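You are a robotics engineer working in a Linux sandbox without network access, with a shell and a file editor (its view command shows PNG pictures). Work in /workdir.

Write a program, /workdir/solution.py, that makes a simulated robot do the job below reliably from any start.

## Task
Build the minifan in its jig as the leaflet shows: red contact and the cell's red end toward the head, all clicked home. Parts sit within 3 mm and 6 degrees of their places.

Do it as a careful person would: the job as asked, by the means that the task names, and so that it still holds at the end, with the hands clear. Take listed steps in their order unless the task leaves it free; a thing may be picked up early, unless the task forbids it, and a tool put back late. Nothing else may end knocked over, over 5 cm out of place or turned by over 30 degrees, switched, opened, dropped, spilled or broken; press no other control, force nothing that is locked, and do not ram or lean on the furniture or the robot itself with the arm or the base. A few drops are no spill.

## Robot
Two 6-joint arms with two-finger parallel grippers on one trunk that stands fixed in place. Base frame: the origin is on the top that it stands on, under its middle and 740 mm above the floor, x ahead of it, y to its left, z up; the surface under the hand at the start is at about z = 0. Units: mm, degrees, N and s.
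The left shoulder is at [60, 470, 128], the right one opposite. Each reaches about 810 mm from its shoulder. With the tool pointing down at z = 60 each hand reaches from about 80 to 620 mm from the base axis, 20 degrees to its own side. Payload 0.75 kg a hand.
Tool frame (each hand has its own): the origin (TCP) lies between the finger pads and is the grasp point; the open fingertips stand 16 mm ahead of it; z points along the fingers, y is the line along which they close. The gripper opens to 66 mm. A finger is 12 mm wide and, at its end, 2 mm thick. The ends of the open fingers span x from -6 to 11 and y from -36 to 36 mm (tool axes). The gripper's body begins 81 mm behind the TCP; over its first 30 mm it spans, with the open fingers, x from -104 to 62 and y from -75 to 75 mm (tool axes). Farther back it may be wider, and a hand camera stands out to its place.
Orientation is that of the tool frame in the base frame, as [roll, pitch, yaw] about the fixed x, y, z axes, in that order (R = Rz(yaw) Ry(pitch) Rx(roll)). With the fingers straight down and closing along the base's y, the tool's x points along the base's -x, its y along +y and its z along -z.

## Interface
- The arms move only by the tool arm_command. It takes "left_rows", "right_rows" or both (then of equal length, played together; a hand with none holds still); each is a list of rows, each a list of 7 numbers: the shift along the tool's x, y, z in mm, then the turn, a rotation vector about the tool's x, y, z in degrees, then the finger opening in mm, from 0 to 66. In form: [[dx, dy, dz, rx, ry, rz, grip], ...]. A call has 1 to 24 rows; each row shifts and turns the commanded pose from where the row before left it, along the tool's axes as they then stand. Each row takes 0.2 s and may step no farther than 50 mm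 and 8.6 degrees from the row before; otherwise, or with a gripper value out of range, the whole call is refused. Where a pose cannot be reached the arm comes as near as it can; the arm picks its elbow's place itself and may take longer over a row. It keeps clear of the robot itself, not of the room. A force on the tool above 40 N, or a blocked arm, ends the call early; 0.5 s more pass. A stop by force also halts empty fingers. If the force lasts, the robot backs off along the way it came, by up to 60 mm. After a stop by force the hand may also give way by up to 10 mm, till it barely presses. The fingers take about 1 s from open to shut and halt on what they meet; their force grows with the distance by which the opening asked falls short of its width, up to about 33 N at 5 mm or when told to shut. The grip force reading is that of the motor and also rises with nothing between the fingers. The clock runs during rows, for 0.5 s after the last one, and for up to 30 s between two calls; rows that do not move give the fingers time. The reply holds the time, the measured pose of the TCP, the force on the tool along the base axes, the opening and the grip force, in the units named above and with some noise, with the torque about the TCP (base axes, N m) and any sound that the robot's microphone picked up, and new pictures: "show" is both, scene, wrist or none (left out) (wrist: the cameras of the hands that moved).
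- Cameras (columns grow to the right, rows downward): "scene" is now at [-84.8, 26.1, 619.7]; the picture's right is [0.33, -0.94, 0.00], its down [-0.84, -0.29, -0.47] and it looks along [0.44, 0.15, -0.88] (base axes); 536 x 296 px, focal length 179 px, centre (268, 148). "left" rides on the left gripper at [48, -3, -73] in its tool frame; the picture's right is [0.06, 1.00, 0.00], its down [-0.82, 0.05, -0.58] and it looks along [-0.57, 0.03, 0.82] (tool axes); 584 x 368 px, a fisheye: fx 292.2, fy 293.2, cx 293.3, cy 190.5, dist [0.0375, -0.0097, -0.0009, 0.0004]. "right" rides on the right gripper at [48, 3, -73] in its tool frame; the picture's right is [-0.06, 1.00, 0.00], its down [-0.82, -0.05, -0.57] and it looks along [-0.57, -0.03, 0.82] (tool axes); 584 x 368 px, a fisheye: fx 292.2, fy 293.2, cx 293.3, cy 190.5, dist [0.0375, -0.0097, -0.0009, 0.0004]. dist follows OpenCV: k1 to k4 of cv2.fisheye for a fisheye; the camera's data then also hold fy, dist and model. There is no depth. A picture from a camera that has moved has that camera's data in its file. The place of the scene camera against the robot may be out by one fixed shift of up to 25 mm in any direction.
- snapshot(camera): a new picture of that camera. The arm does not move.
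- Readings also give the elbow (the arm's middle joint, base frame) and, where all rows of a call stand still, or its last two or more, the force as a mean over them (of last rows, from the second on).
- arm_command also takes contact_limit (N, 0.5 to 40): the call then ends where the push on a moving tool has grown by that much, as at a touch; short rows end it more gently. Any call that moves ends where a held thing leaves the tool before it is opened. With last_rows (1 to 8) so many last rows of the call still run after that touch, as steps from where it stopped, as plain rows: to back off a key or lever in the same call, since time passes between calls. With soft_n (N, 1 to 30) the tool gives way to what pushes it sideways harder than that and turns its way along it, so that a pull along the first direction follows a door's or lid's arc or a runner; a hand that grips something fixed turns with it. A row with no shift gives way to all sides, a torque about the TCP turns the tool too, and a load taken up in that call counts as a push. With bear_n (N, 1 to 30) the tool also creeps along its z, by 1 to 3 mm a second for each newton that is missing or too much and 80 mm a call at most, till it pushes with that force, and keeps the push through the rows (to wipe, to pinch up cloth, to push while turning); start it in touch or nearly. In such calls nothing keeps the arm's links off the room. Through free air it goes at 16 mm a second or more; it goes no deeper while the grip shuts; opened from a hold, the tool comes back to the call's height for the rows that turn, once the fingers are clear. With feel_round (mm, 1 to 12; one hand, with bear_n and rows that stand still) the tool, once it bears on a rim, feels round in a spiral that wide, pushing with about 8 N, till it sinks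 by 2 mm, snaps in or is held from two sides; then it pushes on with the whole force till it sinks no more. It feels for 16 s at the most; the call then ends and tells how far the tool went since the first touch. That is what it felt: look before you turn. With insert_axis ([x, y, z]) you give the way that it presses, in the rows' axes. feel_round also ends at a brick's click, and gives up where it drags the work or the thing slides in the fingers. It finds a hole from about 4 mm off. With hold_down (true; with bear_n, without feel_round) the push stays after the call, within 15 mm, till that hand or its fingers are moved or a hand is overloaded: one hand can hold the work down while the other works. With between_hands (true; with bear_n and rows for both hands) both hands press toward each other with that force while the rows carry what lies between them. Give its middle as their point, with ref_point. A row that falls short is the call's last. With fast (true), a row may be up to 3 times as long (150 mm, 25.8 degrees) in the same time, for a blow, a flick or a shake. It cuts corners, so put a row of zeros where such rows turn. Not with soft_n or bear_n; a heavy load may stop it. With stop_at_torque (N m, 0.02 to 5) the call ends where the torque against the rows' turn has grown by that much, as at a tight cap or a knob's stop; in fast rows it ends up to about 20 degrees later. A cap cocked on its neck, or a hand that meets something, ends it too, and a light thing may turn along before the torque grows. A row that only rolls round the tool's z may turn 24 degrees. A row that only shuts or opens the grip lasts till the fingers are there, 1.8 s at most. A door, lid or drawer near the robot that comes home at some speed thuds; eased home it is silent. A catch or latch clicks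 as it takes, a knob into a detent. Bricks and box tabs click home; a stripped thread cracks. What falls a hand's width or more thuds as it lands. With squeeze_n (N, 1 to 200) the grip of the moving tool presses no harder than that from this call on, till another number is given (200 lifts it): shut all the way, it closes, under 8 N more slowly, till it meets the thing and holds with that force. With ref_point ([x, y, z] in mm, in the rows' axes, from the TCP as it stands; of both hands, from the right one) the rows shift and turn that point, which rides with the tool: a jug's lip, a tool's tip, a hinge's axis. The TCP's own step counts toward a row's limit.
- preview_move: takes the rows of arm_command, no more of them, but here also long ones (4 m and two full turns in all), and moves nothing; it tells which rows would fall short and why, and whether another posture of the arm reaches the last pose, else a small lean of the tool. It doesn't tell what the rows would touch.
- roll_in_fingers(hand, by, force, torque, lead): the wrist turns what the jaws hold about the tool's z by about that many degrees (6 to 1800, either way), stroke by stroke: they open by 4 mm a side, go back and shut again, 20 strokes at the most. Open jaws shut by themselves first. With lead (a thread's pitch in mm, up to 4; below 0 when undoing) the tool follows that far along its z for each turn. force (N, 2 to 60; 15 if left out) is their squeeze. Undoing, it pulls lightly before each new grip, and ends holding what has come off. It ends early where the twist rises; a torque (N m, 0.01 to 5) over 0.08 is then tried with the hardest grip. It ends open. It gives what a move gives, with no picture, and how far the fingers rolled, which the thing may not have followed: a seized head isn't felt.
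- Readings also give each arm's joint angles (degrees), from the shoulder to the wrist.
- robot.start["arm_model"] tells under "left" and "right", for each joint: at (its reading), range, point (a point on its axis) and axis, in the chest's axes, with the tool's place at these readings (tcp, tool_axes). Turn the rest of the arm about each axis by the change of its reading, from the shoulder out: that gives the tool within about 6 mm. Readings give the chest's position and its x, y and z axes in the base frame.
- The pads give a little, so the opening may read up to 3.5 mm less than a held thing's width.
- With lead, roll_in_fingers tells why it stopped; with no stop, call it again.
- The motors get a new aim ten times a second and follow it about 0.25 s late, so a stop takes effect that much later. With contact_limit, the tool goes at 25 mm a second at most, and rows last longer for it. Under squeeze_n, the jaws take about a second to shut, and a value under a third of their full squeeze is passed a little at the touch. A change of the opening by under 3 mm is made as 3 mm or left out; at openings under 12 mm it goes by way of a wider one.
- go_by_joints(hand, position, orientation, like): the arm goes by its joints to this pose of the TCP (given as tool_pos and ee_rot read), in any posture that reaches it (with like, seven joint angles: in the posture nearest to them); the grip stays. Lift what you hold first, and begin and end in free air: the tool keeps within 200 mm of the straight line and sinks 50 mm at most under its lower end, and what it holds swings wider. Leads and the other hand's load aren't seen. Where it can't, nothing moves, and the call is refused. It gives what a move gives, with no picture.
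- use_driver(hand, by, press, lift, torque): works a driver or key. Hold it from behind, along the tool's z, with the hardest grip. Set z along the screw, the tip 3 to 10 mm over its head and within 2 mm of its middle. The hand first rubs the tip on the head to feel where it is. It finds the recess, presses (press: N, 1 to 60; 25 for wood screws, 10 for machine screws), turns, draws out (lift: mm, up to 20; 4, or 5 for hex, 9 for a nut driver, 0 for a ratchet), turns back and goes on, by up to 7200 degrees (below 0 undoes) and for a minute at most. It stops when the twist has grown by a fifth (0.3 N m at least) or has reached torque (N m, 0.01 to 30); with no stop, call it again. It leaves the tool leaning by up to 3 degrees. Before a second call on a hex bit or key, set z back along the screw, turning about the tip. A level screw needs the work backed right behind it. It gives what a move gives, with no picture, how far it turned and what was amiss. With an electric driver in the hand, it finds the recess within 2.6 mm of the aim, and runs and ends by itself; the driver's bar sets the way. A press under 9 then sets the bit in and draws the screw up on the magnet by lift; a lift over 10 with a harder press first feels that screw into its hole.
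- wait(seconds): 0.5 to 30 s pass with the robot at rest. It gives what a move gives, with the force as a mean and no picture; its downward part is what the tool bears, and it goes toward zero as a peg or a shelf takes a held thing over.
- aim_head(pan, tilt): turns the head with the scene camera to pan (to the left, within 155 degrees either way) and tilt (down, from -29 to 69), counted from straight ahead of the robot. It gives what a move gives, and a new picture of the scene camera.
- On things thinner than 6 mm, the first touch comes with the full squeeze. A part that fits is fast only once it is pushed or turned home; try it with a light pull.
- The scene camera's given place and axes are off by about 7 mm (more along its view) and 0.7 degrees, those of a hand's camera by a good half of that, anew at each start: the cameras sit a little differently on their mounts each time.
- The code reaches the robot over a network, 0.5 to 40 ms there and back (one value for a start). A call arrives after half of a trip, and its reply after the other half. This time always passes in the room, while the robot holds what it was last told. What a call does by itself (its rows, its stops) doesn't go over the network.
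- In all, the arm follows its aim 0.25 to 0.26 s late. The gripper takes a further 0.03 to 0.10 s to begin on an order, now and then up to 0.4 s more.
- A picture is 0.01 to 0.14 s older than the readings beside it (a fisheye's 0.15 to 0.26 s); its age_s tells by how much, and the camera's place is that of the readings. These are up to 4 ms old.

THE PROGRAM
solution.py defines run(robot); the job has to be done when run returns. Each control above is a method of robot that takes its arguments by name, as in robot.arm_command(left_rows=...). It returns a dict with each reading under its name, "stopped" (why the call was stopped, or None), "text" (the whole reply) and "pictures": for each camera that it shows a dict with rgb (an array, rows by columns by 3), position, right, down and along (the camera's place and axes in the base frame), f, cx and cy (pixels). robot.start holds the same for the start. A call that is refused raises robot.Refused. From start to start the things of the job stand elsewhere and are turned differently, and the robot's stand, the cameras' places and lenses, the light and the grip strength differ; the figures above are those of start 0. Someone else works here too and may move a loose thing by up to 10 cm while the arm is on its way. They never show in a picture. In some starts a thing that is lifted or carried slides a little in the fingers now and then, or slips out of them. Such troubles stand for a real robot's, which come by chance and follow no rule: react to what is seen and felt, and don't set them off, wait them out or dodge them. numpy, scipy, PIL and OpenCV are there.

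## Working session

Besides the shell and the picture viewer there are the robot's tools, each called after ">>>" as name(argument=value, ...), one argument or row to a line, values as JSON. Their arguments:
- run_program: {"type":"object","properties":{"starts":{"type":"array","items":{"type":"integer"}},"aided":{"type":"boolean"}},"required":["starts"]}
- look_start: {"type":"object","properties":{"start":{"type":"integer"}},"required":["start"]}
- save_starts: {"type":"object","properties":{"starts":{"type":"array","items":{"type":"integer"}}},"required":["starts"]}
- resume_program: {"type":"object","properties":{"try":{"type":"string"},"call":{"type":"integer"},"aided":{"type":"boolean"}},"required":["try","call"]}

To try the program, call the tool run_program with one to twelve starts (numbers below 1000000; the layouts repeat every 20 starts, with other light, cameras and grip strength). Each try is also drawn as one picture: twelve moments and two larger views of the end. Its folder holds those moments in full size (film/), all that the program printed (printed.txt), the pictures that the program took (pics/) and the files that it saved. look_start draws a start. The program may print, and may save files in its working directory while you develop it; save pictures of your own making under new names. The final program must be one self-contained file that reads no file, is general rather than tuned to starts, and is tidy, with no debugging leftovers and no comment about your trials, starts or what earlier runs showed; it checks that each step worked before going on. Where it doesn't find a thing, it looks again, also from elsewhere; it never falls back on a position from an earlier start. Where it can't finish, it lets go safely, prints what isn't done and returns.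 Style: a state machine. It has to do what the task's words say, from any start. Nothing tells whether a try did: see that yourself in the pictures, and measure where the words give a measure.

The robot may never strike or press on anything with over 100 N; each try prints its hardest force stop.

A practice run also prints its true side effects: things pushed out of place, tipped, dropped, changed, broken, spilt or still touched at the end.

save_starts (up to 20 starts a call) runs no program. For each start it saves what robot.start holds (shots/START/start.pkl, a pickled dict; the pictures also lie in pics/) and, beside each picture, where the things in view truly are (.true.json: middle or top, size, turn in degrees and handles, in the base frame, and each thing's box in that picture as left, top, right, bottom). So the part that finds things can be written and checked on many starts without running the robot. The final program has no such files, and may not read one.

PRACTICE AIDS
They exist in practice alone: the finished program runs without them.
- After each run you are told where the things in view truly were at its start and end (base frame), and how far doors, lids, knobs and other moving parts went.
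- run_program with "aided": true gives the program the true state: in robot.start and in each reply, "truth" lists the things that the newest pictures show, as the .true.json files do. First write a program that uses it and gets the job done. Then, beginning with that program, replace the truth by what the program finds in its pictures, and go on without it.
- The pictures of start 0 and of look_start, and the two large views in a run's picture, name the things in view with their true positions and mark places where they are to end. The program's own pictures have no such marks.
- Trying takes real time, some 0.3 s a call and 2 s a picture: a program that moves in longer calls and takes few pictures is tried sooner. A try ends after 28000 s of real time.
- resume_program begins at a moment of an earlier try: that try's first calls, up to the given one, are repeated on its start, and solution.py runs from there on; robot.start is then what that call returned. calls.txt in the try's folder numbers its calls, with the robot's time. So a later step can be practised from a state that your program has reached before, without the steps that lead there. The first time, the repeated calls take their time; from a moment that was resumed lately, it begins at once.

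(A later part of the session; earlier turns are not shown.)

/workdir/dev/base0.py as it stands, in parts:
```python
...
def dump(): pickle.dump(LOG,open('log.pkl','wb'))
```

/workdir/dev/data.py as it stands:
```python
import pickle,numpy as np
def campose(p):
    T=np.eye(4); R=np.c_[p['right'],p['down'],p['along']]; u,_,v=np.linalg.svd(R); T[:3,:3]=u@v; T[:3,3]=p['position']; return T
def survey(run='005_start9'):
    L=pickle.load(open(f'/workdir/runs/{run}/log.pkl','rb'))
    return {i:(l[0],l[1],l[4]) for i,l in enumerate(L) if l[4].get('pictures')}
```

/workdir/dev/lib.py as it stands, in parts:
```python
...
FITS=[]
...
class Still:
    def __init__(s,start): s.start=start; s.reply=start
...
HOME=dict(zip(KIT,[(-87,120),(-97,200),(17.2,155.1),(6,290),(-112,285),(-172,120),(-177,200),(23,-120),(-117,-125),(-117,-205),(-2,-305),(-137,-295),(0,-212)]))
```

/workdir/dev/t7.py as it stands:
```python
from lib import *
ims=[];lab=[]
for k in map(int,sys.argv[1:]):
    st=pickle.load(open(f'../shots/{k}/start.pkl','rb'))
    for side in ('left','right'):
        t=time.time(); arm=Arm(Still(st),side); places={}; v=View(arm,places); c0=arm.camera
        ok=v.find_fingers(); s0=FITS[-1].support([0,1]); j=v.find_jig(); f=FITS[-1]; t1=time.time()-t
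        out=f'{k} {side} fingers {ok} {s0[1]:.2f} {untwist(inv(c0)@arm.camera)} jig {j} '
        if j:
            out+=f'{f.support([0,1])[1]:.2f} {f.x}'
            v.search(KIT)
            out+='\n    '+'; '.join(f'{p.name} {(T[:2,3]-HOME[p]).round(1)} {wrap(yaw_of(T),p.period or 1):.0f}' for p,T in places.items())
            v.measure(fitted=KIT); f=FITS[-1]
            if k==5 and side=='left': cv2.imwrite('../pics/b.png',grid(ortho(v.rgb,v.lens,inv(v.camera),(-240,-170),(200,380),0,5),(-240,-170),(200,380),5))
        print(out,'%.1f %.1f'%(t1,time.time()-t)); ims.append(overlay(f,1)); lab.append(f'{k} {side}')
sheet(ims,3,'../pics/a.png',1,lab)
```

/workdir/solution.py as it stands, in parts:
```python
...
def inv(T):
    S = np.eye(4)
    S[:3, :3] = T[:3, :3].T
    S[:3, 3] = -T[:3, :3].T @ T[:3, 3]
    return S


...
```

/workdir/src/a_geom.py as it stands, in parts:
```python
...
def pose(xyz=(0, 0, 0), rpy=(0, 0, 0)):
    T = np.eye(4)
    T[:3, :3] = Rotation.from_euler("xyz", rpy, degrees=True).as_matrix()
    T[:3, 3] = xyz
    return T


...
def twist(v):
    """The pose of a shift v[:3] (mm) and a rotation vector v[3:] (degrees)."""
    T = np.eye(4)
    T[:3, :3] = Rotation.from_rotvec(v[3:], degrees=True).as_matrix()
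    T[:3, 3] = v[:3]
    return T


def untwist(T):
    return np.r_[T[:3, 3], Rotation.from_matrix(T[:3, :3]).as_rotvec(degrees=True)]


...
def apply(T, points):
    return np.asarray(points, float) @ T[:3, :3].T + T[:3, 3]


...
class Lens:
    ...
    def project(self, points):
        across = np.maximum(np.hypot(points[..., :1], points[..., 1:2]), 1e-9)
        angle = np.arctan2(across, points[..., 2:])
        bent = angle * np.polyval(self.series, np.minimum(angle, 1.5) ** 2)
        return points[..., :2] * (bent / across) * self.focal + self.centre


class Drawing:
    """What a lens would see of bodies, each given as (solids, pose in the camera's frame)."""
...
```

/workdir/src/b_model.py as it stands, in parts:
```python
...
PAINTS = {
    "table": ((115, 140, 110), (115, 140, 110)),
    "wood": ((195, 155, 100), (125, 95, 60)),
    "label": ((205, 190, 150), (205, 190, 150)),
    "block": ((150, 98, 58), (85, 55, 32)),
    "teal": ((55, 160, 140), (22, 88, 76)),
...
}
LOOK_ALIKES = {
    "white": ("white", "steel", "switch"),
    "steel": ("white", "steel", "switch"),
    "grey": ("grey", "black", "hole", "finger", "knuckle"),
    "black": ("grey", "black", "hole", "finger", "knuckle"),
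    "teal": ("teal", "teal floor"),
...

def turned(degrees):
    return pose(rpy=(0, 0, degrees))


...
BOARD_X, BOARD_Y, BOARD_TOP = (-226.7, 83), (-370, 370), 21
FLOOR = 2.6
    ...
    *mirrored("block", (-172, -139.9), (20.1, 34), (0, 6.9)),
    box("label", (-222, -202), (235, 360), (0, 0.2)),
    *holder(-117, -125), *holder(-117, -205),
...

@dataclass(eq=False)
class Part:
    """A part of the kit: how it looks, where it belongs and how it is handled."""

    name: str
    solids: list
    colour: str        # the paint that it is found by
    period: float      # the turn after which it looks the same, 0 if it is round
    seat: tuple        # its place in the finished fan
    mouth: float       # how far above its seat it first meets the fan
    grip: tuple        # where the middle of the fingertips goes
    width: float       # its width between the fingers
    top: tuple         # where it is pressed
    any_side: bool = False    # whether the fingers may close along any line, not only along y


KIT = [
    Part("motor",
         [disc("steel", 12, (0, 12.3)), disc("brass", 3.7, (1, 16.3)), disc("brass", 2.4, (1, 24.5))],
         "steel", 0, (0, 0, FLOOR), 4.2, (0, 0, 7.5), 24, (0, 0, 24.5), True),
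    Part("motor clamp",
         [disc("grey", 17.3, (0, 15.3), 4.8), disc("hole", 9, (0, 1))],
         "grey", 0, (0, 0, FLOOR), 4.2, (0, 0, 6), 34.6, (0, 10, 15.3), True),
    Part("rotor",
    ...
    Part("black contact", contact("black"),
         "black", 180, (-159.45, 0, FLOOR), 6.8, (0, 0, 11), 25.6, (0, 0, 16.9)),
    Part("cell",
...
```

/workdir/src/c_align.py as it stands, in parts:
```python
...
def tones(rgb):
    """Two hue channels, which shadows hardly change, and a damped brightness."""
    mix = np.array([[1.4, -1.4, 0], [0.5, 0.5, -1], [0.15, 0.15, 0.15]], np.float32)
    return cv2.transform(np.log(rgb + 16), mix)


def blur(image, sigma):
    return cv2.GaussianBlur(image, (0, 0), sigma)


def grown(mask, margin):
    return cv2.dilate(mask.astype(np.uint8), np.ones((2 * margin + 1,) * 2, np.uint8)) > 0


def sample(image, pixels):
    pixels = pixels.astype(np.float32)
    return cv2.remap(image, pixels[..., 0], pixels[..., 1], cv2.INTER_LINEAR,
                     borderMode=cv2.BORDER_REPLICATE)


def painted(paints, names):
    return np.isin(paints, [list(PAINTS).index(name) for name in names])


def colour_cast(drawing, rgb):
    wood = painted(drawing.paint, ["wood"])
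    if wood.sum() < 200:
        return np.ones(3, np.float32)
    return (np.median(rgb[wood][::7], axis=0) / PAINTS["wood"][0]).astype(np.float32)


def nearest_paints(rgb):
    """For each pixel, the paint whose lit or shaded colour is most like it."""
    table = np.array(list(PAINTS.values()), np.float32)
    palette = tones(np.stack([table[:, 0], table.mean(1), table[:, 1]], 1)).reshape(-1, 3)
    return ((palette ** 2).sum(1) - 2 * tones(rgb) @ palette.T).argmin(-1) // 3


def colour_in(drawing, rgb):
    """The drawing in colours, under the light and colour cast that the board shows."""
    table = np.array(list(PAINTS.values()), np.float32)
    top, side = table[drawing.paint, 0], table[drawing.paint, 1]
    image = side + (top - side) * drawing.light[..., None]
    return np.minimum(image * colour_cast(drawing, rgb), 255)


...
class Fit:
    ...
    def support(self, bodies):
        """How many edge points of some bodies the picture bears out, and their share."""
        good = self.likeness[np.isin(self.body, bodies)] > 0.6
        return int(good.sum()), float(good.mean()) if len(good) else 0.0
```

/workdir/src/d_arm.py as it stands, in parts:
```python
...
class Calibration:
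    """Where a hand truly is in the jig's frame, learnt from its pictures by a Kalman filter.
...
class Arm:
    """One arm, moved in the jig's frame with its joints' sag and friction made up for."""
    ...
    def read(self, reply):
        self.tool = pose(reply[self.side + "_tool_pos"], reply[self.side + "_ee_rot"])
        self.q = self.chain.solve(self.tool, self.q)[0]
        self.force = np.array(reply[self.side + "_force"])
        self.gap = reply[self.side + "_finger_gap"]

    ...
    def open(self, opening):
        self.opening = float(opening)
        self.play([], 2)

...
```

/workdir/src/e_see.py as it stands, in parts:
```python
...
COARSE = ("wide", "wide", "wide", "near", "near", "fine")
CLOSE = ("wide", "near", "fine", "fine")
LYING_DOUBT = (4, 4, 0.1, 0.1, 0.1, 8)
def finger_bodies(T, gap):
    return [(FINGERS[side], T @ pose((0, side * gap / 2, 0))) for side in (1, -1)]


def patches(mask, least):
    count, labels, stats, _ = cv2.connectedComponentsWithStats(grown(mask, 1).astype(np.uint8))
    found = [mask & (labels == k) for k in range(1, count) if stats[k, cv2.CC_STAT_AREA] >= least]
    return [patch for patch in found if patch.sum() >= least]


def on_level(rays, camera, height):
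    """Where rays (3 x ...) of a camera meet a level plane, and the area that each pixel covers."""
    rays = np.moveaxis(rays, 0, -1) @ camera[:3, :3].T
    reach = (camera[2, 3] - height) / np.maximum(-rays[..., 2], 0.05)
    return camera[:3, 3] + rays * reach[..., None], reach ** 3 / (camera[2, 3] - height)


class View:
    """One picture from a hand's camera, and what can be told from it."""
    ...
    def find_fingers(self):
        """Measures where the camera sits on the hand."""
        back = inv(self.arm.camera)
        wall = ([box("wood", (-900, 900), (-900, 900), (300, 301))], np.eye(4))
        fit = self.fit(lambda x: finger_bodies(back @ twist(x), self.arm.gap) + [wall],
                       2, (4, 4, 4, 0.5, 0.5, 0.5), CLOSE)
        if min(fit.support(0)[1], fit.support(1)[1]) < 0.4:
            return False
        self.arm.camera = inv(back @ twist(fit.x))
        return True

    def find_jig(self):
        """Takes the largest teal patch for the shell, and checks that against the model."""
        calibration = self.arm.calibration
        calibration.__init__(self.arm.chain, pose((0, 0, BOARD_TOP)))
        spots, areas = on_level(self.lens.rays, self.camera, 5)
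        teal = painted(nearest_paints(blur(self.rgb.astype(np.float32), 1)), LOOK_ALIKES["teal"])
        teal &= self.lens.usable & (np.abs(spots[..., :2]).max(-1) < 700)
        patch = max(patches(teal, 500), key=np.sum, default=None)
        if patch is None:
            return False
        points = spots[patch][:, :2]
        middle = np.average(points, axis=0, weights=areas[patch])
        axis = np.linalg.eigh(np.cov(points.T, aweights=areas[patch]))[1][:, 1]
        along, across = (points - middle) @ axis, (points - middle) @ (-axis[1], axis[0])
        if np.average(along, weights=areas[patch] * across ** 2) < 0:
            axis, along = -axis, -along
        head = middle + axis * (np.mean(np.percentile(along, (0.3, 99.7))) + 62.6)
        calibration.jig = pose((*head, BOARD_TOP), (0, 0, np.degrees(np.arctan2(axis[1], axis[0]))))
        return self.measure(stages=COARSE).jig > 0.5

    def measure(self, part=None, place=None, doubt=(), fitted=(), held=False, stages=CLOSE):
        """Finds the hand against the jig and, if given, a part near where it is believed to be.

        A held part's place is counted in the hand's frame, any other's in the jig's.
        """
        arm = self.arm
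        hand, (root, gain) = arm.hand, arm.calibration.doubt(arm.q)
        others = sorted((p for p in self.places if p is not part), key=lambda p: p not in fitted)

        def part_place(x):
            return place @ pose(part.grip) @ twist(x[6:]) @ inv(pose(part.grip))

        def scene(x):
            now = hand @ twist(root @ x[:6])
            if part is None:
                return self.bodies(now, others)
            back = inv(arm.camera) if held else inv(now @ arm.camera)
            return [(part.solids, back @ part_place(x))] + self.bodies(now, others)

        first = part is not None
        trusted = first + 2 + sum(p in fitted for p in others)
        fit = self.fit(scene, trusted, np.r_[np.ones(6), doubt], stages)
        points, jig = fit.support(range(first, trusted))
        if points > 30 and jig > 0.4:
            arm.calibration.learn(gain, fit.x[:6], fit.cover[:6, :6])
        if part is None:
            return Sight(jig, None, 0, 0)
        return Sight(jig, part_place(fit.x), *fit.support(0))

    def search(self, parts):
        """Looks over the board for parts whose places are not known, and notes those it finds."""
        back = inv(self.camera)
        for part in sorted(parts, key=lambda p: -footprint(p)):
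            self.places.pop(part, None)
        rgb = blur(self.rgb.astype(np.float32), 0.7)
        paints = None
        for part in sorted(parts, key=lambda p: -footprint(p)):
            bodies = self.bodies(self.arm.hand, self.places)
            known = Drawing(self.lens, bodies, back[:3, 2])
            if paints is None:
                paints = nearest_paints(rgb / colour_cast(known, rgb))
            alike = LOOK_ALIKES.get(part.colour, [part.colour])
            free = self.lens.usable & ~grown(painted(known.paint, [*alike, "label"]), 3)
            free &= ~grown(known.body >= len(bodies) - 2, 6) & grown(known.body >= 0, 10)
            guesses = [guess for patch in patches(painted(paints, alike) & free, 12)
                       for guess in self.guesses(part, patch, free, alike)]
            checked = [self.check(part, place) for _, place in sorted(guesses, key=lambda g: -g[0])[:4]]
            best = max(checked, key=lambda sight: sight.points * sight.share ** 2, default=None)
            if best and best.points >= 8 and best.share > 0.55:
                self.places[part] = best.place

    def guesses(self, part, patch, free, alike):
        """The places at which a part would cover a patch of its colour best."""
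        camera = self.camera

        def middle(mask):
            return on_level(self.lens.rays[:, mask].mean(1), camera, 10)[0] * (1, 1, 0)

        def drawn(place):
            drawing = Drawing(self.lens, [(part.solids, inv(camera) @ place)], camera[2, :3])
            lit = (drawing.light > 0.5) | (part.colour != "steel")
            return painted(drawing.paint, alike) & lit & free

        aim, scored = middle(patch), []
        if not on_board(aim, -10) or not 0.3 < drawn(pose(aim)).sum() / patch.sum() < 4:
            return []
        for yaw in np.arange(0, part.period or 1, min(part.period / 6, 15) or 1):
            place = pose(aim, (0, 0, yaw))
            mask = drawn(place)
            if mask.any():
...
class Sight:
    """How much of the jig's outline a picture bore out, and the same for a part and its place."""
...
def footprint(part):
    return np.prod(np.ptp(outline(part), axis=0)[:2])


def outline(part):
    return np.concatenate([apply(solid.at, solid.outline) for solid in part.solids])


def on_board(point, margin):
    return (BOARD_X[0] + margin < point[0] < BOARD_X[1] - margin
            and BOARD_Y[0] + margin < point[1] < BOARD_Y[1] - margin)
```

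View /workdir/pics/a.png

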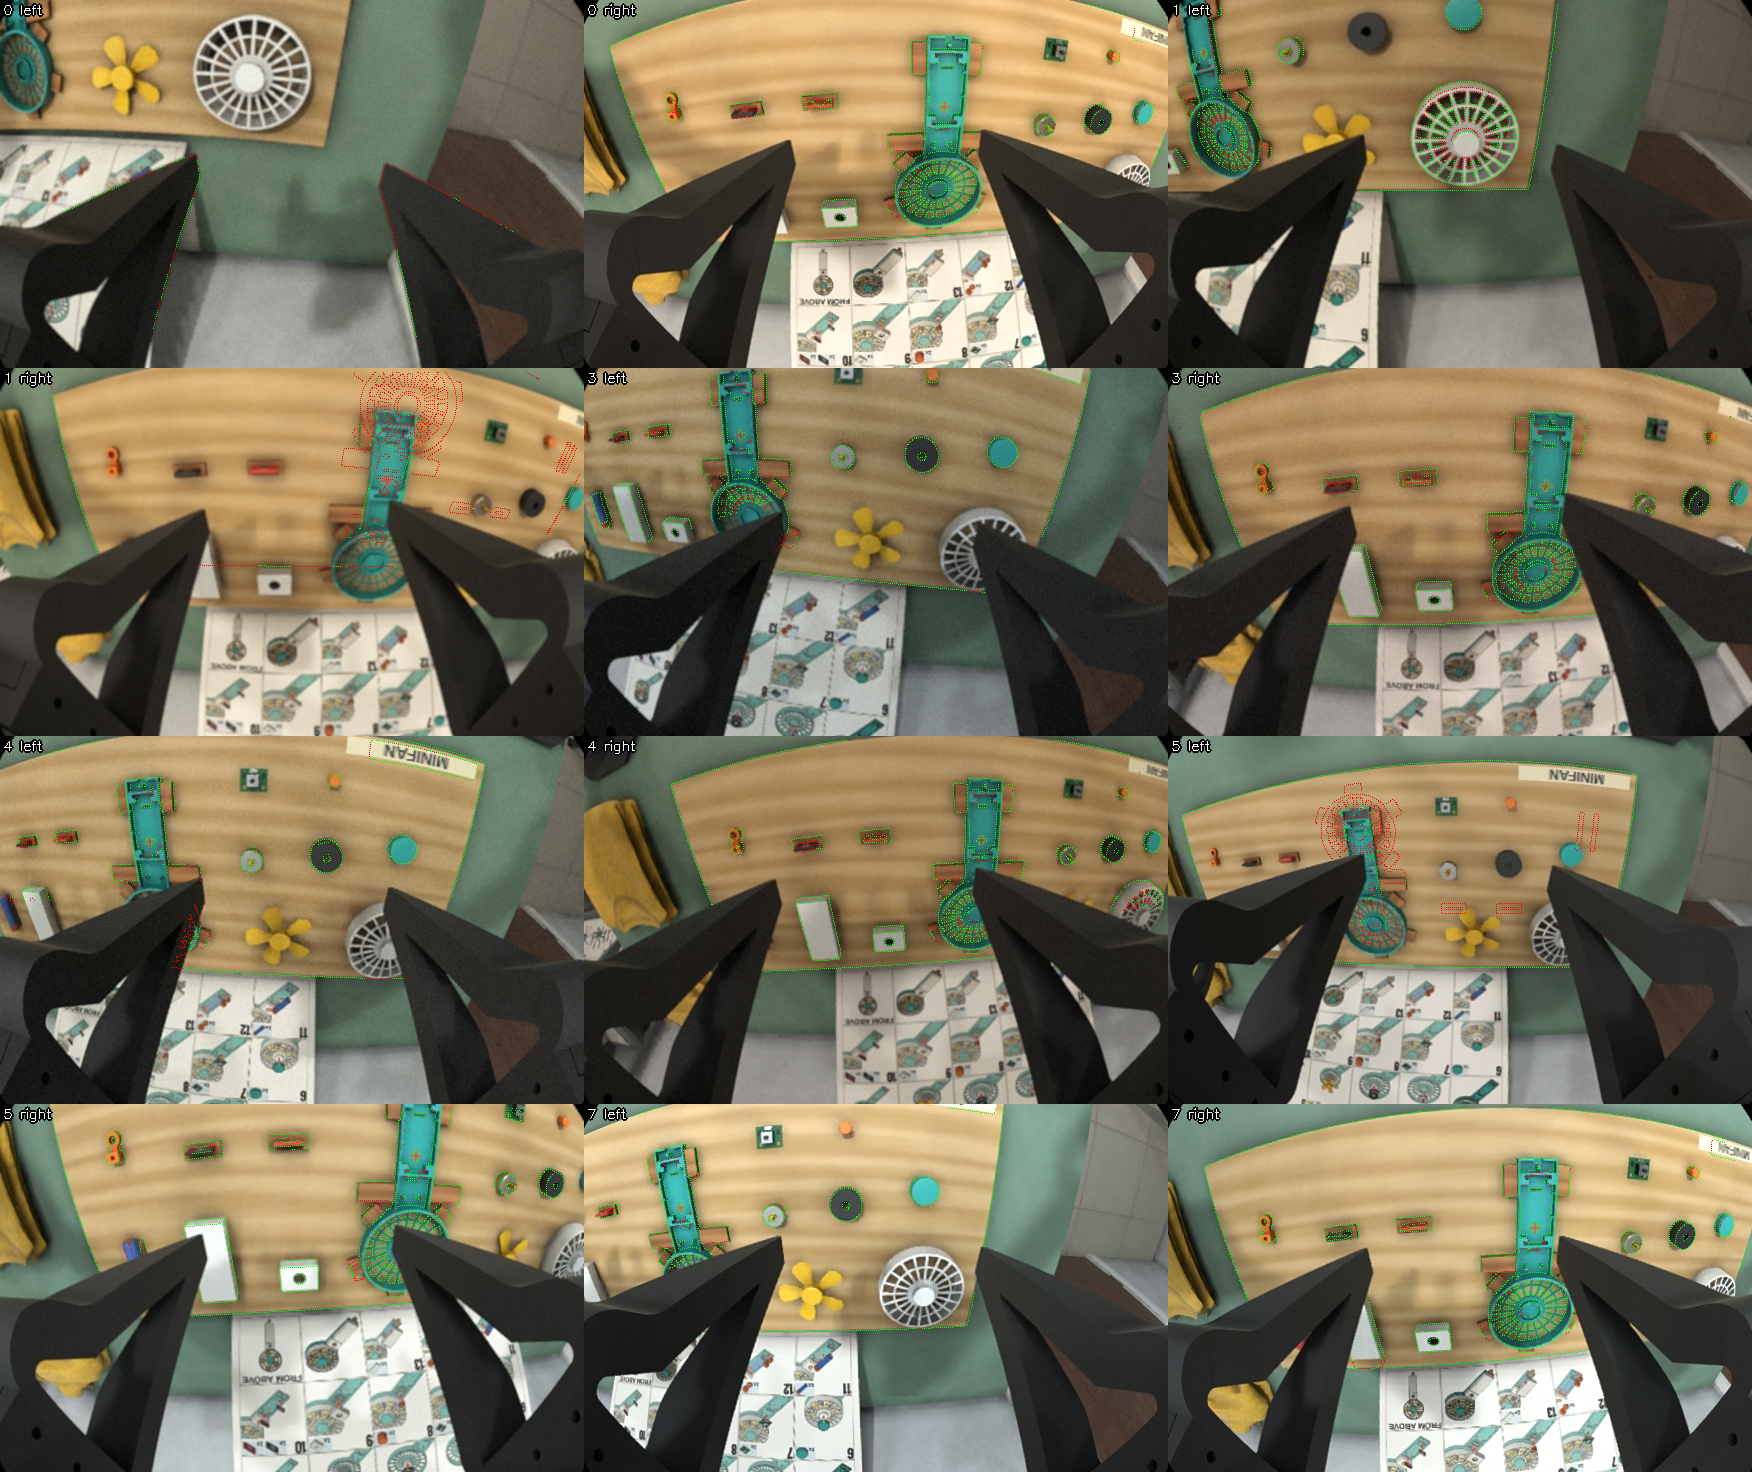

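```bash
cd /workdir; python3 - <<'EOF'
s=open('src/e_see.py').read()
a=s.index("        along, across = (points - middle) @ axis"); b=s.index("    def measure(")
s=s[:a]+'''        middle = middle + axis * np.mean(np.percentile((points - middle) @ axis, (0.3, 99.7)))
        trials = []
        for way in (axis, -axis):
            yaw = np.degrees(np.arctan2(way[1], way[0]))
            jig = pose((*(middle + 62.6 * way), BOARD_TOP), (0, 0, yaw))
            self.arm.calibration = Calibration(self.arm.chain, jig)
            trials.append((self.measure(stages=COARSE).jig, self.arm.calibration))
        share, self.arm.calibration = max(trials, key=lambda trial: trial[0])
        return share > 0.55

'''+s[b:]
s=s.replace('''        calibration = self.arm.calibration
        calibration.__init__(self.arm.chain, pose((0, 0, BOARD_TOP)))
''','''        self.arm.calibration = Calibration(self.arm.chain, pose((0, 0, BOARD_TOP)))
''')
s=s.replace('''        fit = self.fit(lambda x: finger_bodies(back @ twist(x), self.arm.gap) + [wall],
                       2, (4, 4, 4, 0.5, 0.5, 0.5), CLOSE)
''','''        grey = np.minimum(self.rgb.max(-1, keepdims=True), 130).repeat(3, -1)
        fit = Fit(grey, self.arm.lenses, lambda x: finger_bodies(back @ twist(x), self.arm.gap) + [wall],
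                  2, (4, 4, 4, 0.5, 0.5, 0.5), np.array([0, 0, -1.0]), COARSE + ("fine",))
''')
open('src/e_see.py','w').write(s)
s=open('src/b_model.py').read()
s=s.replace('(-222, -202), (235, 360)','(-222, -202), (208, 360)')
open('src/b_model.py','w').write(s)
EOF
cd dev; cat > t8.py <<'EOF'
from lib import *
data={}; views=[]
for k in range(20):
    st=pickle.load(open(f'../shots/{k}/start.pkl','rb'))
    for side in ('left','right'):
        arm=Arm(Still(st),side); places={p:pose((*HOME[p],0)) for p in KIT}; v=View(arm,{}); c0=arm.camera
        ok=v.find_fingers(); s0=FITS[-1].support([0,1]); j=v.find_jig()
        print(k,side,ok,'%.2f'%s0[1],untwist(inv(c0)@arm.camera),j)
        if not j: continue
        v.places=places; v.measure(fitted=KIT); d=FITS[-1].drawing; views.append((k,side,arm.calibration.jig,arm.calibration.state,arm.camera))
        rgb=blur(v.rgb.astype(np.float32),.7); t=tones(rgb/colour_cast(d,rgb))
        names=['board','shell']+[p.name for p in KIT]
        for b,n in enumerate(names):
            for pi,pn in enumerate(PAINTS):
                m=(d.body==b)&(d.paint==pi)&v.lens.usable
                if m.sum()<20: continue
                m=cv2.erode(m.astype(np.uint8),np.ones((3,3) if pn!='wood' else (7,7),np.uint8))>0
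                if m.sum()>3: x=t[m]; data.setdefault((n,pn),[]).append(x[np.random.randint(len(x),size=300)])
pickle.dump((data,views),open('tones.pkl','wb'))
for k,v in data.items():
    x=np.concatenate(v); print(k,len(v),*[np.percentile(x[:,c],(3,20,50,80,97)) for c in range(3)])
EOF
export OMP_NUM_THREADS=1 OPENBLAS_NUM_THREADS=1; python3 t8.py
```

```text
0 left True 0.75 [ 0.21 -7.35 -5.   -0.15  0.29  0.37] False
0 right True 1.00 [-4.05  1.08 -1.53  0.08 -0.24 -0.03] True
1 left True 0.89 [ 0.56 -0.62 -1.35 -0.03  0.02  0.54] True
1 right True 0.99 [-1.92  1.39 -4.11 -0.01  0.21 -0.22] True
2 left True 0.87 [ 1.49 -1.01  3.2  -0.   -0.02  0.04] True
2 right True 1.00 [-1.08 -2.78  4.47  0.32 -0.09  0.02] True
3 left True 0.84 [-0.54 -3.35  0.78  0.36 -0.    0.06] True
3 right True 0.94 [ 1.64  0.83 11.26  0.5  -0.02  0.03] True
4 left True 0.91 [-0.76 -2.6  -4.89  0.27 -0.02  0.32] True
4 right True 0.95 [ 0.11 -1.43  2.65 -0.12 -0.17  0.02] True
5 left True 0.96 [ 0.6   5.94 -2.9   0.12  0.34 -0.12] True
5 right True 0.92 [-2.6   4.64  0.2   0.08  0.02 -0.31] True
6 left True 0.87 [-2.12 -0.2   7.94 -0.01 -0.09 -0.33] True
6 right True 0.98 [ 0.44  5.19 -9.89  0.13 -0.03  0.16] True
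7 left True 0.86 [-1.24 -0.5   2.36  0.03 -0.02  0.4 ] True
7 right True 1.00 [-1.03 -0.16 -0.98  0.   -0.15  0.37] True
8 left True 0.93 [-3.23 -2.26 -1.   -0.27  0.17  0.15] True
8 right True 0.97 [ 2.33 -0.57  1.39  0.01  0.11  0.06] True
9 left True 0.91 [ 0.55  2.07 -4.49  0.28  0.13 -0.02] True
9 right True 0.91 [ 2.48 -0.45 -0.24 -0.01 -0.01 -0.3 ] True
10 left True 0.89 [ 0.6   2.77 -6.92  0.01  0.35 -0.19] True
10 right True 0.99 [-2.28  2.98 -0.56 -0.05  0.19 -0.43] True
11 left True 0.88 [ 0.92 -1.65 -2.51 -0.01  0.1   0.15] True
11 right True 0.82 [-0.9   2.45 -0.86  0.11  0.06  0.23] True
12 left True 0.96 [ 1.64  0.94 -8.2   0.18 -0.07 -0.06] True
12 right True 0.94 [-2.    1.35 -0.02  0.11 -0.09  0.18] True
13 left True 0.86 [ 0.07  0.54  5.04  0.14  0.24 -0.14] True
13 right True 0.70 [ 2.87  1.87 -4.62  0.07 -0.17 -0.13] True
14 left True 0.89 [-0.36 -0.42 -3.57 -0.13  0.12  0.11] True
14 right True 1.00 [ 3.37  1.41 -6.2   0.09 -0.02  0.02] True
15 left True 0.91 [ 0.25  7.51  1.33  0.19 -0.07  0.2 ] True
15 right True 0.94 [ 0.29  6.38 -5.4   0.01  0.1   0.36] True
16 left True 0.81 [ 1.01  0.54 -6.62  0.42 -0.15 -0.09] True
16 right True 0.84 [ 2.23 -1.55 -0.91  0.24 -0.16 -0.24] True
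17 left True 0.88 [ 0.51  3.28  0.21 -0.24  0.2   0.48] True
17 right True 0.99 [-4.76  0.94  0.78  0.34 -0.09  0.04] True
18 left True 0.88 [-0.2  -0.19 -8.67  0.22  0.35  0.11] True
18 right True 0.99 [ 1.68 -1.73 -6.77  0.33  0.02 -0.25] True
19 left True 0.83 [ 1.07  6.45 13.67 -0.01  0.21 -0.07] True
19 right True 0.89 [ 3.47  3.3   9.07  0.1   0.3  -0.34] True
('board', 'wood') 39 [0.26 0.27 0.29 0.31 0.33] [0.43 0.45 0.48 0.52 0.54] [2.17 2.26 2.29 2.32 2.35]
('board', 'label') 21 [0.02 0.1  0.12 0.19 0.27] [0.18 0.23 0.27 0.35 0.45] [2.25 2.35 2.43 2.45 2.47]
('board', 'block') 39 [0.32 0.44 0.46 0.49 0.53] [0.46 0.55 0.58 0.6  0.64] [1.91 2.09 2.16 2.21 2.24]
('shell', 'teal') 39 [-1.58 -1.12 -0.89 -0.6  -0.25] [-0.47 -0.3  -0.2  -0.06  0.16] [1.78 1.93 2.04 2.17 2.23]
('shell', 'teal floor') 39 [-1.26 -1.21 -1.15 -1.07 -0.54] [-0.37 -0.34 -0.32 -0.28 -0.05] [1.99 2.08 2.14 2.19 2.21]
('shell', 'gap') 39 [-0.13  0.08  0.15  0.2   0.25] [0.19 0.31 0.36 0.4  0.45] [1.85 2.01 2.12 2.18 2.24]
('shell', 'black') 22 [-0.77 -0.7  -0.62 -0.57 -0.54] [-0.19 -0.16 -0.13 -0.11 -0.1 ] [1.97 2.03 2.06 2.08 2.09]
('shell', 'red') 21 [0.1  0.29 0.58 0.84 0.95] [0.16 0.22 0.33 0.43 0.48] [2.16 2.18 2.2  2.21 2.22]
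('motor', 'brass') 39 [0.26 0.32 0.37 0.43 0.47] [0.5  0.67 0.82 0.96 1.09] [1.92 1.99 2.09 2.18 2.25]
('motor', 'steel') 39 [0.05 0.07 0.13 0.25 0.33] [0.08 0.12 0.19 0.39 0.54] [2.04 2.11 2.2  2.33 2.36]
('motor clamp', 'grey') 38 [0.01 0.04 0.06 0.17 0.29] [0.03 0.05 0.08 0.24 0.43] [1.66 1.82 1.92 1.97 2.03]
('grille', 'white') 34 [0.04 0.06 0.09 0.11 0.15] [0.09 0.12 0.15 0.19 0.25] [2.02 2.19 2.3  2.37 2.44]
('centre cap', 'teal') 30 [-1.29 -1.21 -1.11 -0.9  -0.52] [-0.38 -0.34 -0.3  -0.2   0.01] [1.95 2.15 2.2  2.22 2.25]
('circuit board', 'black') 18 [-0.06  0.01  0.03  0.07  0.1 ] [0.04 0.06 0.09 0.11 0.18] [1.81 1.85 1.93 2.07 2.17]
('circuit board', 'green') 34 [-0.9  -0.67 -0.47 -0.28 -0.13] [0.11 0.15 0.21 0.31 0.42] [1.81 1.91 1.97 2.04 2.11]
('circuit board', 'steel') 18 [-0.09 -0.01  0.04  0.08  0.1 ] [0.09 0.14 0.17 0.2  0.26] [2.07 2.11 2.15 2.37 2.49]
('circuit board', 'switch') 32 [-0.67 -0.15  0.01  0.04  0.06] [0.07 0.09 0.11 0.13 0.21] [1.53 1.72 2.15 2.37 2.46]
('button', 'orange') 26 [0.62 0.71 0.77 0.86 0.94] [0.75 0.82 0.88 1.01 1.14] [1.89 1.98 2.21 2.26 2.27]
('switch cover', 'white') 31 [0.04 0.05 0.07 0.12 0.17] [0.09 0.11 0.14 0.19 0.25] [2.11 2.22 2.37 2.42 2.47]
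('switch cover', 'hole') 25 [-0.    0.07  0.13  0.21  0.26] [0.06 0.14 0.2  0.31 0.39] [1.51 1.66 1.82 1.98 2.09]
('red contact', 'red') 37 [0.94 1.05 1.12 1.19 1.32] [0.56 0.59 0.63 0.74 0.86] [1.81 1.96 2.12 2.15 2.17]
('red contact', 'tin') 12 [0.53 0.64 0.7  0.78 0.88] [0.49 0.59 0.65 0.68 0.73] [1.86 1.9  1.94 1.99 2.01]
('black contact', 'black') 29 [0.08 0.12 0.22 0.36 0.53] [0.1  0.13 0.24 0.41 0.63] [1.68 1.81 1.93 1.96 2.  ]
('black contact', 'tin') 10 [0.29 0.39 0.43 0.46 0.48] [0.35 0.45 0.51 0.56 0.58] [1.91 1.93 1.94 1.97 2.02]
('strap eye', 'orange') 25 [0.66 0.74 0.82 0.9  1.  ] [0.77 0.86 0.94 1.05 1.22] [1.84 1.93 2.11 2.19 2.23]
('battery lid', 'white') 36 [0.04 0.05 0.06 0.11 0.16] [0.09 0.1  0.13 0.18 0.25] [2.07 2.27 2.39 2.44 2.48]
('motor clamp', 'hole') 15 [0.09 0.16 0.21 0.25 0.29] [0.06 0.21 0.28 0.34 0.39] [1.33 1.53 1.7  1.76 1.85]
('rotor', 'yellow') 30 [0.25 0.33 0.35 0.37 0.41] [0.95 1.1  1.21 1.3  1.44] [2.05 2.17 2.22 2.26 2.3 ]
('grille', 'lip') 4 [0.06 0.08 0.09 0.11 0.15] [0.14 0.15 0.16 0.19 0.22] [1.63 1.78 2.01 2.12 2.17]
('cell', 'red') 5 [0.42 0.86 1.03 1.14 1.23] [0.34 0.46 0.56 0.63 0.7 ] [1.84 1.88 1.97 2.07 2.14]
('cell', 'blue') 18 [-0.53 -0.44 -0.34 -0.21 -0.04] [-0.56 -0.5  -0.43 -0.33 -0.17] [1.84 1.95 2.06 2.15 2.18]
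('cell', 'tin') 8 [0.15 0.2  0.24 0.28 0.3 ] [0.16 0.23 0.3  0.38 0.43] [2.03 2.08 2.11 2.13 2.15]
('shell', 'hole') 3 [-1.24 -1.16 -0.99 -0.93 -0.91] [-0.35 -0.32 -0.27 -0.24 -0.24] [1.74 1.81 1.88 1.92 1.93]
```

```bash
cd /workdir; python3 - <<'EOF'
s=open('src/b_model.py').read()
a=s.index('LOOK_ALIKES = {'); b=s.index('def turned')
s=s[:a]+'''
# The colours that things are found by: the least and most of each tone, and the paints that pass.
COLOURS = {
    "white": ((-0.1, 0, 2.1), (0.19, 0.29, 3), ("white", "steel", "switch", "label")),
    "dark": ((-0.1, -0.1, 0), (0.33, 0.36, 2.03), ("grey", "black", "hole", "gap", "lip", "switch")),
    "yellow": ((0.15, 0.85, 0), (0.5, 3, 3), ("yellow", "brass")),
    "orange": ((0.6, 0.75, 0), (1.05, 3, 3), ("orange",)),
    "red": ((0.85, 0.35, 0), (3, 0.9, 3), ("red",)),
    "teal": ((-3, -1, 0), (-0.6, 0.03, 3), ("teal", "teal floor")),
    "green": ((-3, 0.05, 0), (-0.12, 0.55, 2.17), ("green", "teal", "teal floor")),
    "blue": ((-0.6, -3, 0), (0.05, -0.2, 3), ("blue", "teal", "teal floor")),
}


'''+s[b:]
s=s.replace('"steel", 0, (0, 0, FLOOR)','"white", 0, (0, 0, FLOOR)').replace('"grey", 0, (0, 0, FLOOR)','"dark", 0, (0, 0, FLOOR)').replace('"black", 180,','"dark", 180,')
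s=s.replace("# the paint that it is found by","# the colour that it is found by")
open('src/b_model.py','w').write(s)
s=open('src/c_align.py').read()
a=s.index('def nearest_paints'); b=s.index('def colour_in')
s=s[:a]+'''def coloured(seen, colour):
    least, most, _ = COLOURS[colour]
    return cv2.inRange(seen, least, most) > 0


'''+s[b:]
open('src/c_align.py','w').write(s)
s=open('src/e_see.py').read()
s=s.replace('''painted(nearest_paints(blur(self.rgb.astype(np.float32), 1)), LOOK_ALIKES["teal"])''','''coloured(tones(blur(self.rgb.astype(np.float32), 1)), "teal")''')
a=s.index('    def search('); b=s.index('@dataclass')
s=s[:a]+'''    def search(self, parts):
        """Looks over the board for parts whose places are not known, and notes those it finds."""
        rgb, known = blur(self.rgb.astype(np.float32), 0.7), None
        for part in sorted(parts, key=lambda p: -footprint(p)):
            if known is None:
                bodies = self.bodies(self.arm.hand, self.places)
                known = Drawing(self.lens, bodies, self.camera[2, :3])
                seen = tones(rgb / colour_cast(known, rgb))
                clear = self.lens.usable & ~grown(known.body >= len(bodies) - 2, 5)
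            free = clear & grown(known.body >= 0, 8)
            free &= ~grown(painted(known.paint, COLOURS[part.colour][2]), 2)
            guesses = [guess for patch in patches(coloured(seen, part.colour) & free, 12)
                       for guess in self.guesses(part, patch, free, clear)]
            guesses.sort(key=lambda guess: -guess[0])
            checked = [(overlap, self.check(part, place)) for overlap, place in guesses[:4]]
            checked = [(overlap * sight.share ** 2, sight.place) for overlap, sight in checked
                       if sight.points >= 8 and sight.share > 0.5]
            if checked:
                self.places[part] = max(checked, key=lambda found: found[0])[1]
                known = None

    def guesses(self, part, patch, free, clear):
        """The places at which a part would cover a patch of its colour best."""
        camera = self.camera

        def middle(mask):
            return on_level(self.lens.rays[:, mask].mean(1), camera, 10)[0] * (1, 1, 0)

        def drawn(place):
            drawing = Drawing(self.lens, [(part.solids, inv(camera) @ place)], camera[2, :3])
            mask = painted(drawing.paint, COLOURS[part.colour][2]) & free
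            return mask & ((drawing.light > 0.5) | ~painted(drawing.paint, ["steel"]))

        def in_full_view(place):
            pixels = self.lens.project(apply(inv(camera) @ place, outline(part)))
            return sample(np.pad(clear, 1).astype(np.float32), pixels[None] + 1).mean() > 0.8

        aim, scored = middle(patch), []
        if not on_board(aim, -10) or not 0.3 < drawn(pose(aim)).sum() / patch.sum() < 4:
            return []
        for yaw in np.arange(0, part.period or 1, min(part.period / 6, 15) or 1):
            place = pose(aim, (0, 0, yaw))
            mask = drawn(place)
            if mask.any():
                place[:3, 3] += aim - middle(mask)
                mask = drawn(place)
            scored.append(((mask & patch).sum() / (mask | patch).sum(), place))
        return [(overlap, place) for k, (overlap, place) in enumerate(scored)
                if overlap >= max(0.33, scored[k - 1][0], scored[(k + 1) % len(scored)][0])
                and in_full_view(place)]

    def check(self, part, place):
        back = inv(self.camera)
        rest = self.bodies(self.arm.hand, self.places)
        fit = self.fit(lambda x: [(part.solids, back @ place @ twist(x))] + rest,
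                       1, LYING_DOUBT, ("near", "fine", "fine"))
        return Sight(1.0, place @ twist(fit.x), *fit.support(0))


'''+s[b:]
open('src/e_see.py','w').write(s)
EOF
cd dev; sed -i "s/out=f'{k} {side} fingers {ok} {s0\[1\]:.2f} {untwist(inv(c0)@arm.camera)} jig {j} '/out=f'{k} {side} {j} '/; s/out+=f'{f.support(\[0,1\])\[1\]:.2f} {f.x}'/pass/" t7.py; sed -i "s/out+='.n    '+.*/out+=' '.join(p.name.split()[0][:5]+(f'!!{(T[:2,3]-HOME[p]).round(0)}{wrap(yaw_of(T),p.period or 1):.0f}' if norm(T[:2,3]-HOME[p])>5 or abs(wrap(yaw_of(T),p.period or 1))>8 else '') for p,T in places.items())/" t7.py
export OMP_NUM_THREADS=1 OPENBLAS_NUM_THREADS=1; (python3 t7.py 10 11 12 13 14 15 16 17 18 19 > /tmp/b.txt &) ; python3 t7.py 0 1 2 3 4 5 6 7 8 9; sleep 5; cat /tmp/b.txt
```

```text
0 left False  0.2 0.2
0 right True motor switc centr circu strap butto red black 0.6 3.9
1 left True grill!![-3. -6.]-0 motor!![-2. -6.]-0 motor!![-2. -6.]0 0.6 2.0
1 right True motor switc centr circu strap butto red black 0.6 3.7
2 left True rotor motor centr motor red 0.6 2.3
2 right True batte motor switc centr circu strap butto red black 0.6 4.1
3 left True rotor batte motor switc cell centr circu!![ 3. -0.]-180 motor strap!![-46. 492.]-150 red 0.6 4.0
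3 right True motor switc centr circu motor strap butto red black 0.6 4.1
4 left True rotor motor switc!![-51. -91.]-89 centr circu motor butto red 0.6 3.5
4 right True batte motor switc centr circu motor strap!![3. 1.]168 butto red black 0.6 4.9
5 left True rotor motor circu motor strap butto red 0.6 3.1
5 right True batte motor switc circu!![1. 1.]-171 motor strap red black 0.6 3.5
6 left True grill rotor batte!![ 99. 342.]90 motor switc!![-51. -87.]-88 centr motor red 0.6 3.0
6 right True batte motor switc centr circu strap butto red black 0.6 3.9
7 left True grill rotor motor centr circu motor butto red 0.5 3.8
7 right True motor switc centr circu motor strap butto red black 0.7 3.9
8 left True rotor batte motor switc centr motor red 0.6 2.9
8 right True batte motor switc motor strap red black 0.6 3.3
9 left True rotor motor switc!![-50. -93.]-23 centr circu motor strap!![-47. 500.]150 red 0.5 3.4
9 right True batte motor switc circu motor strap red black 0.6 3.4
```

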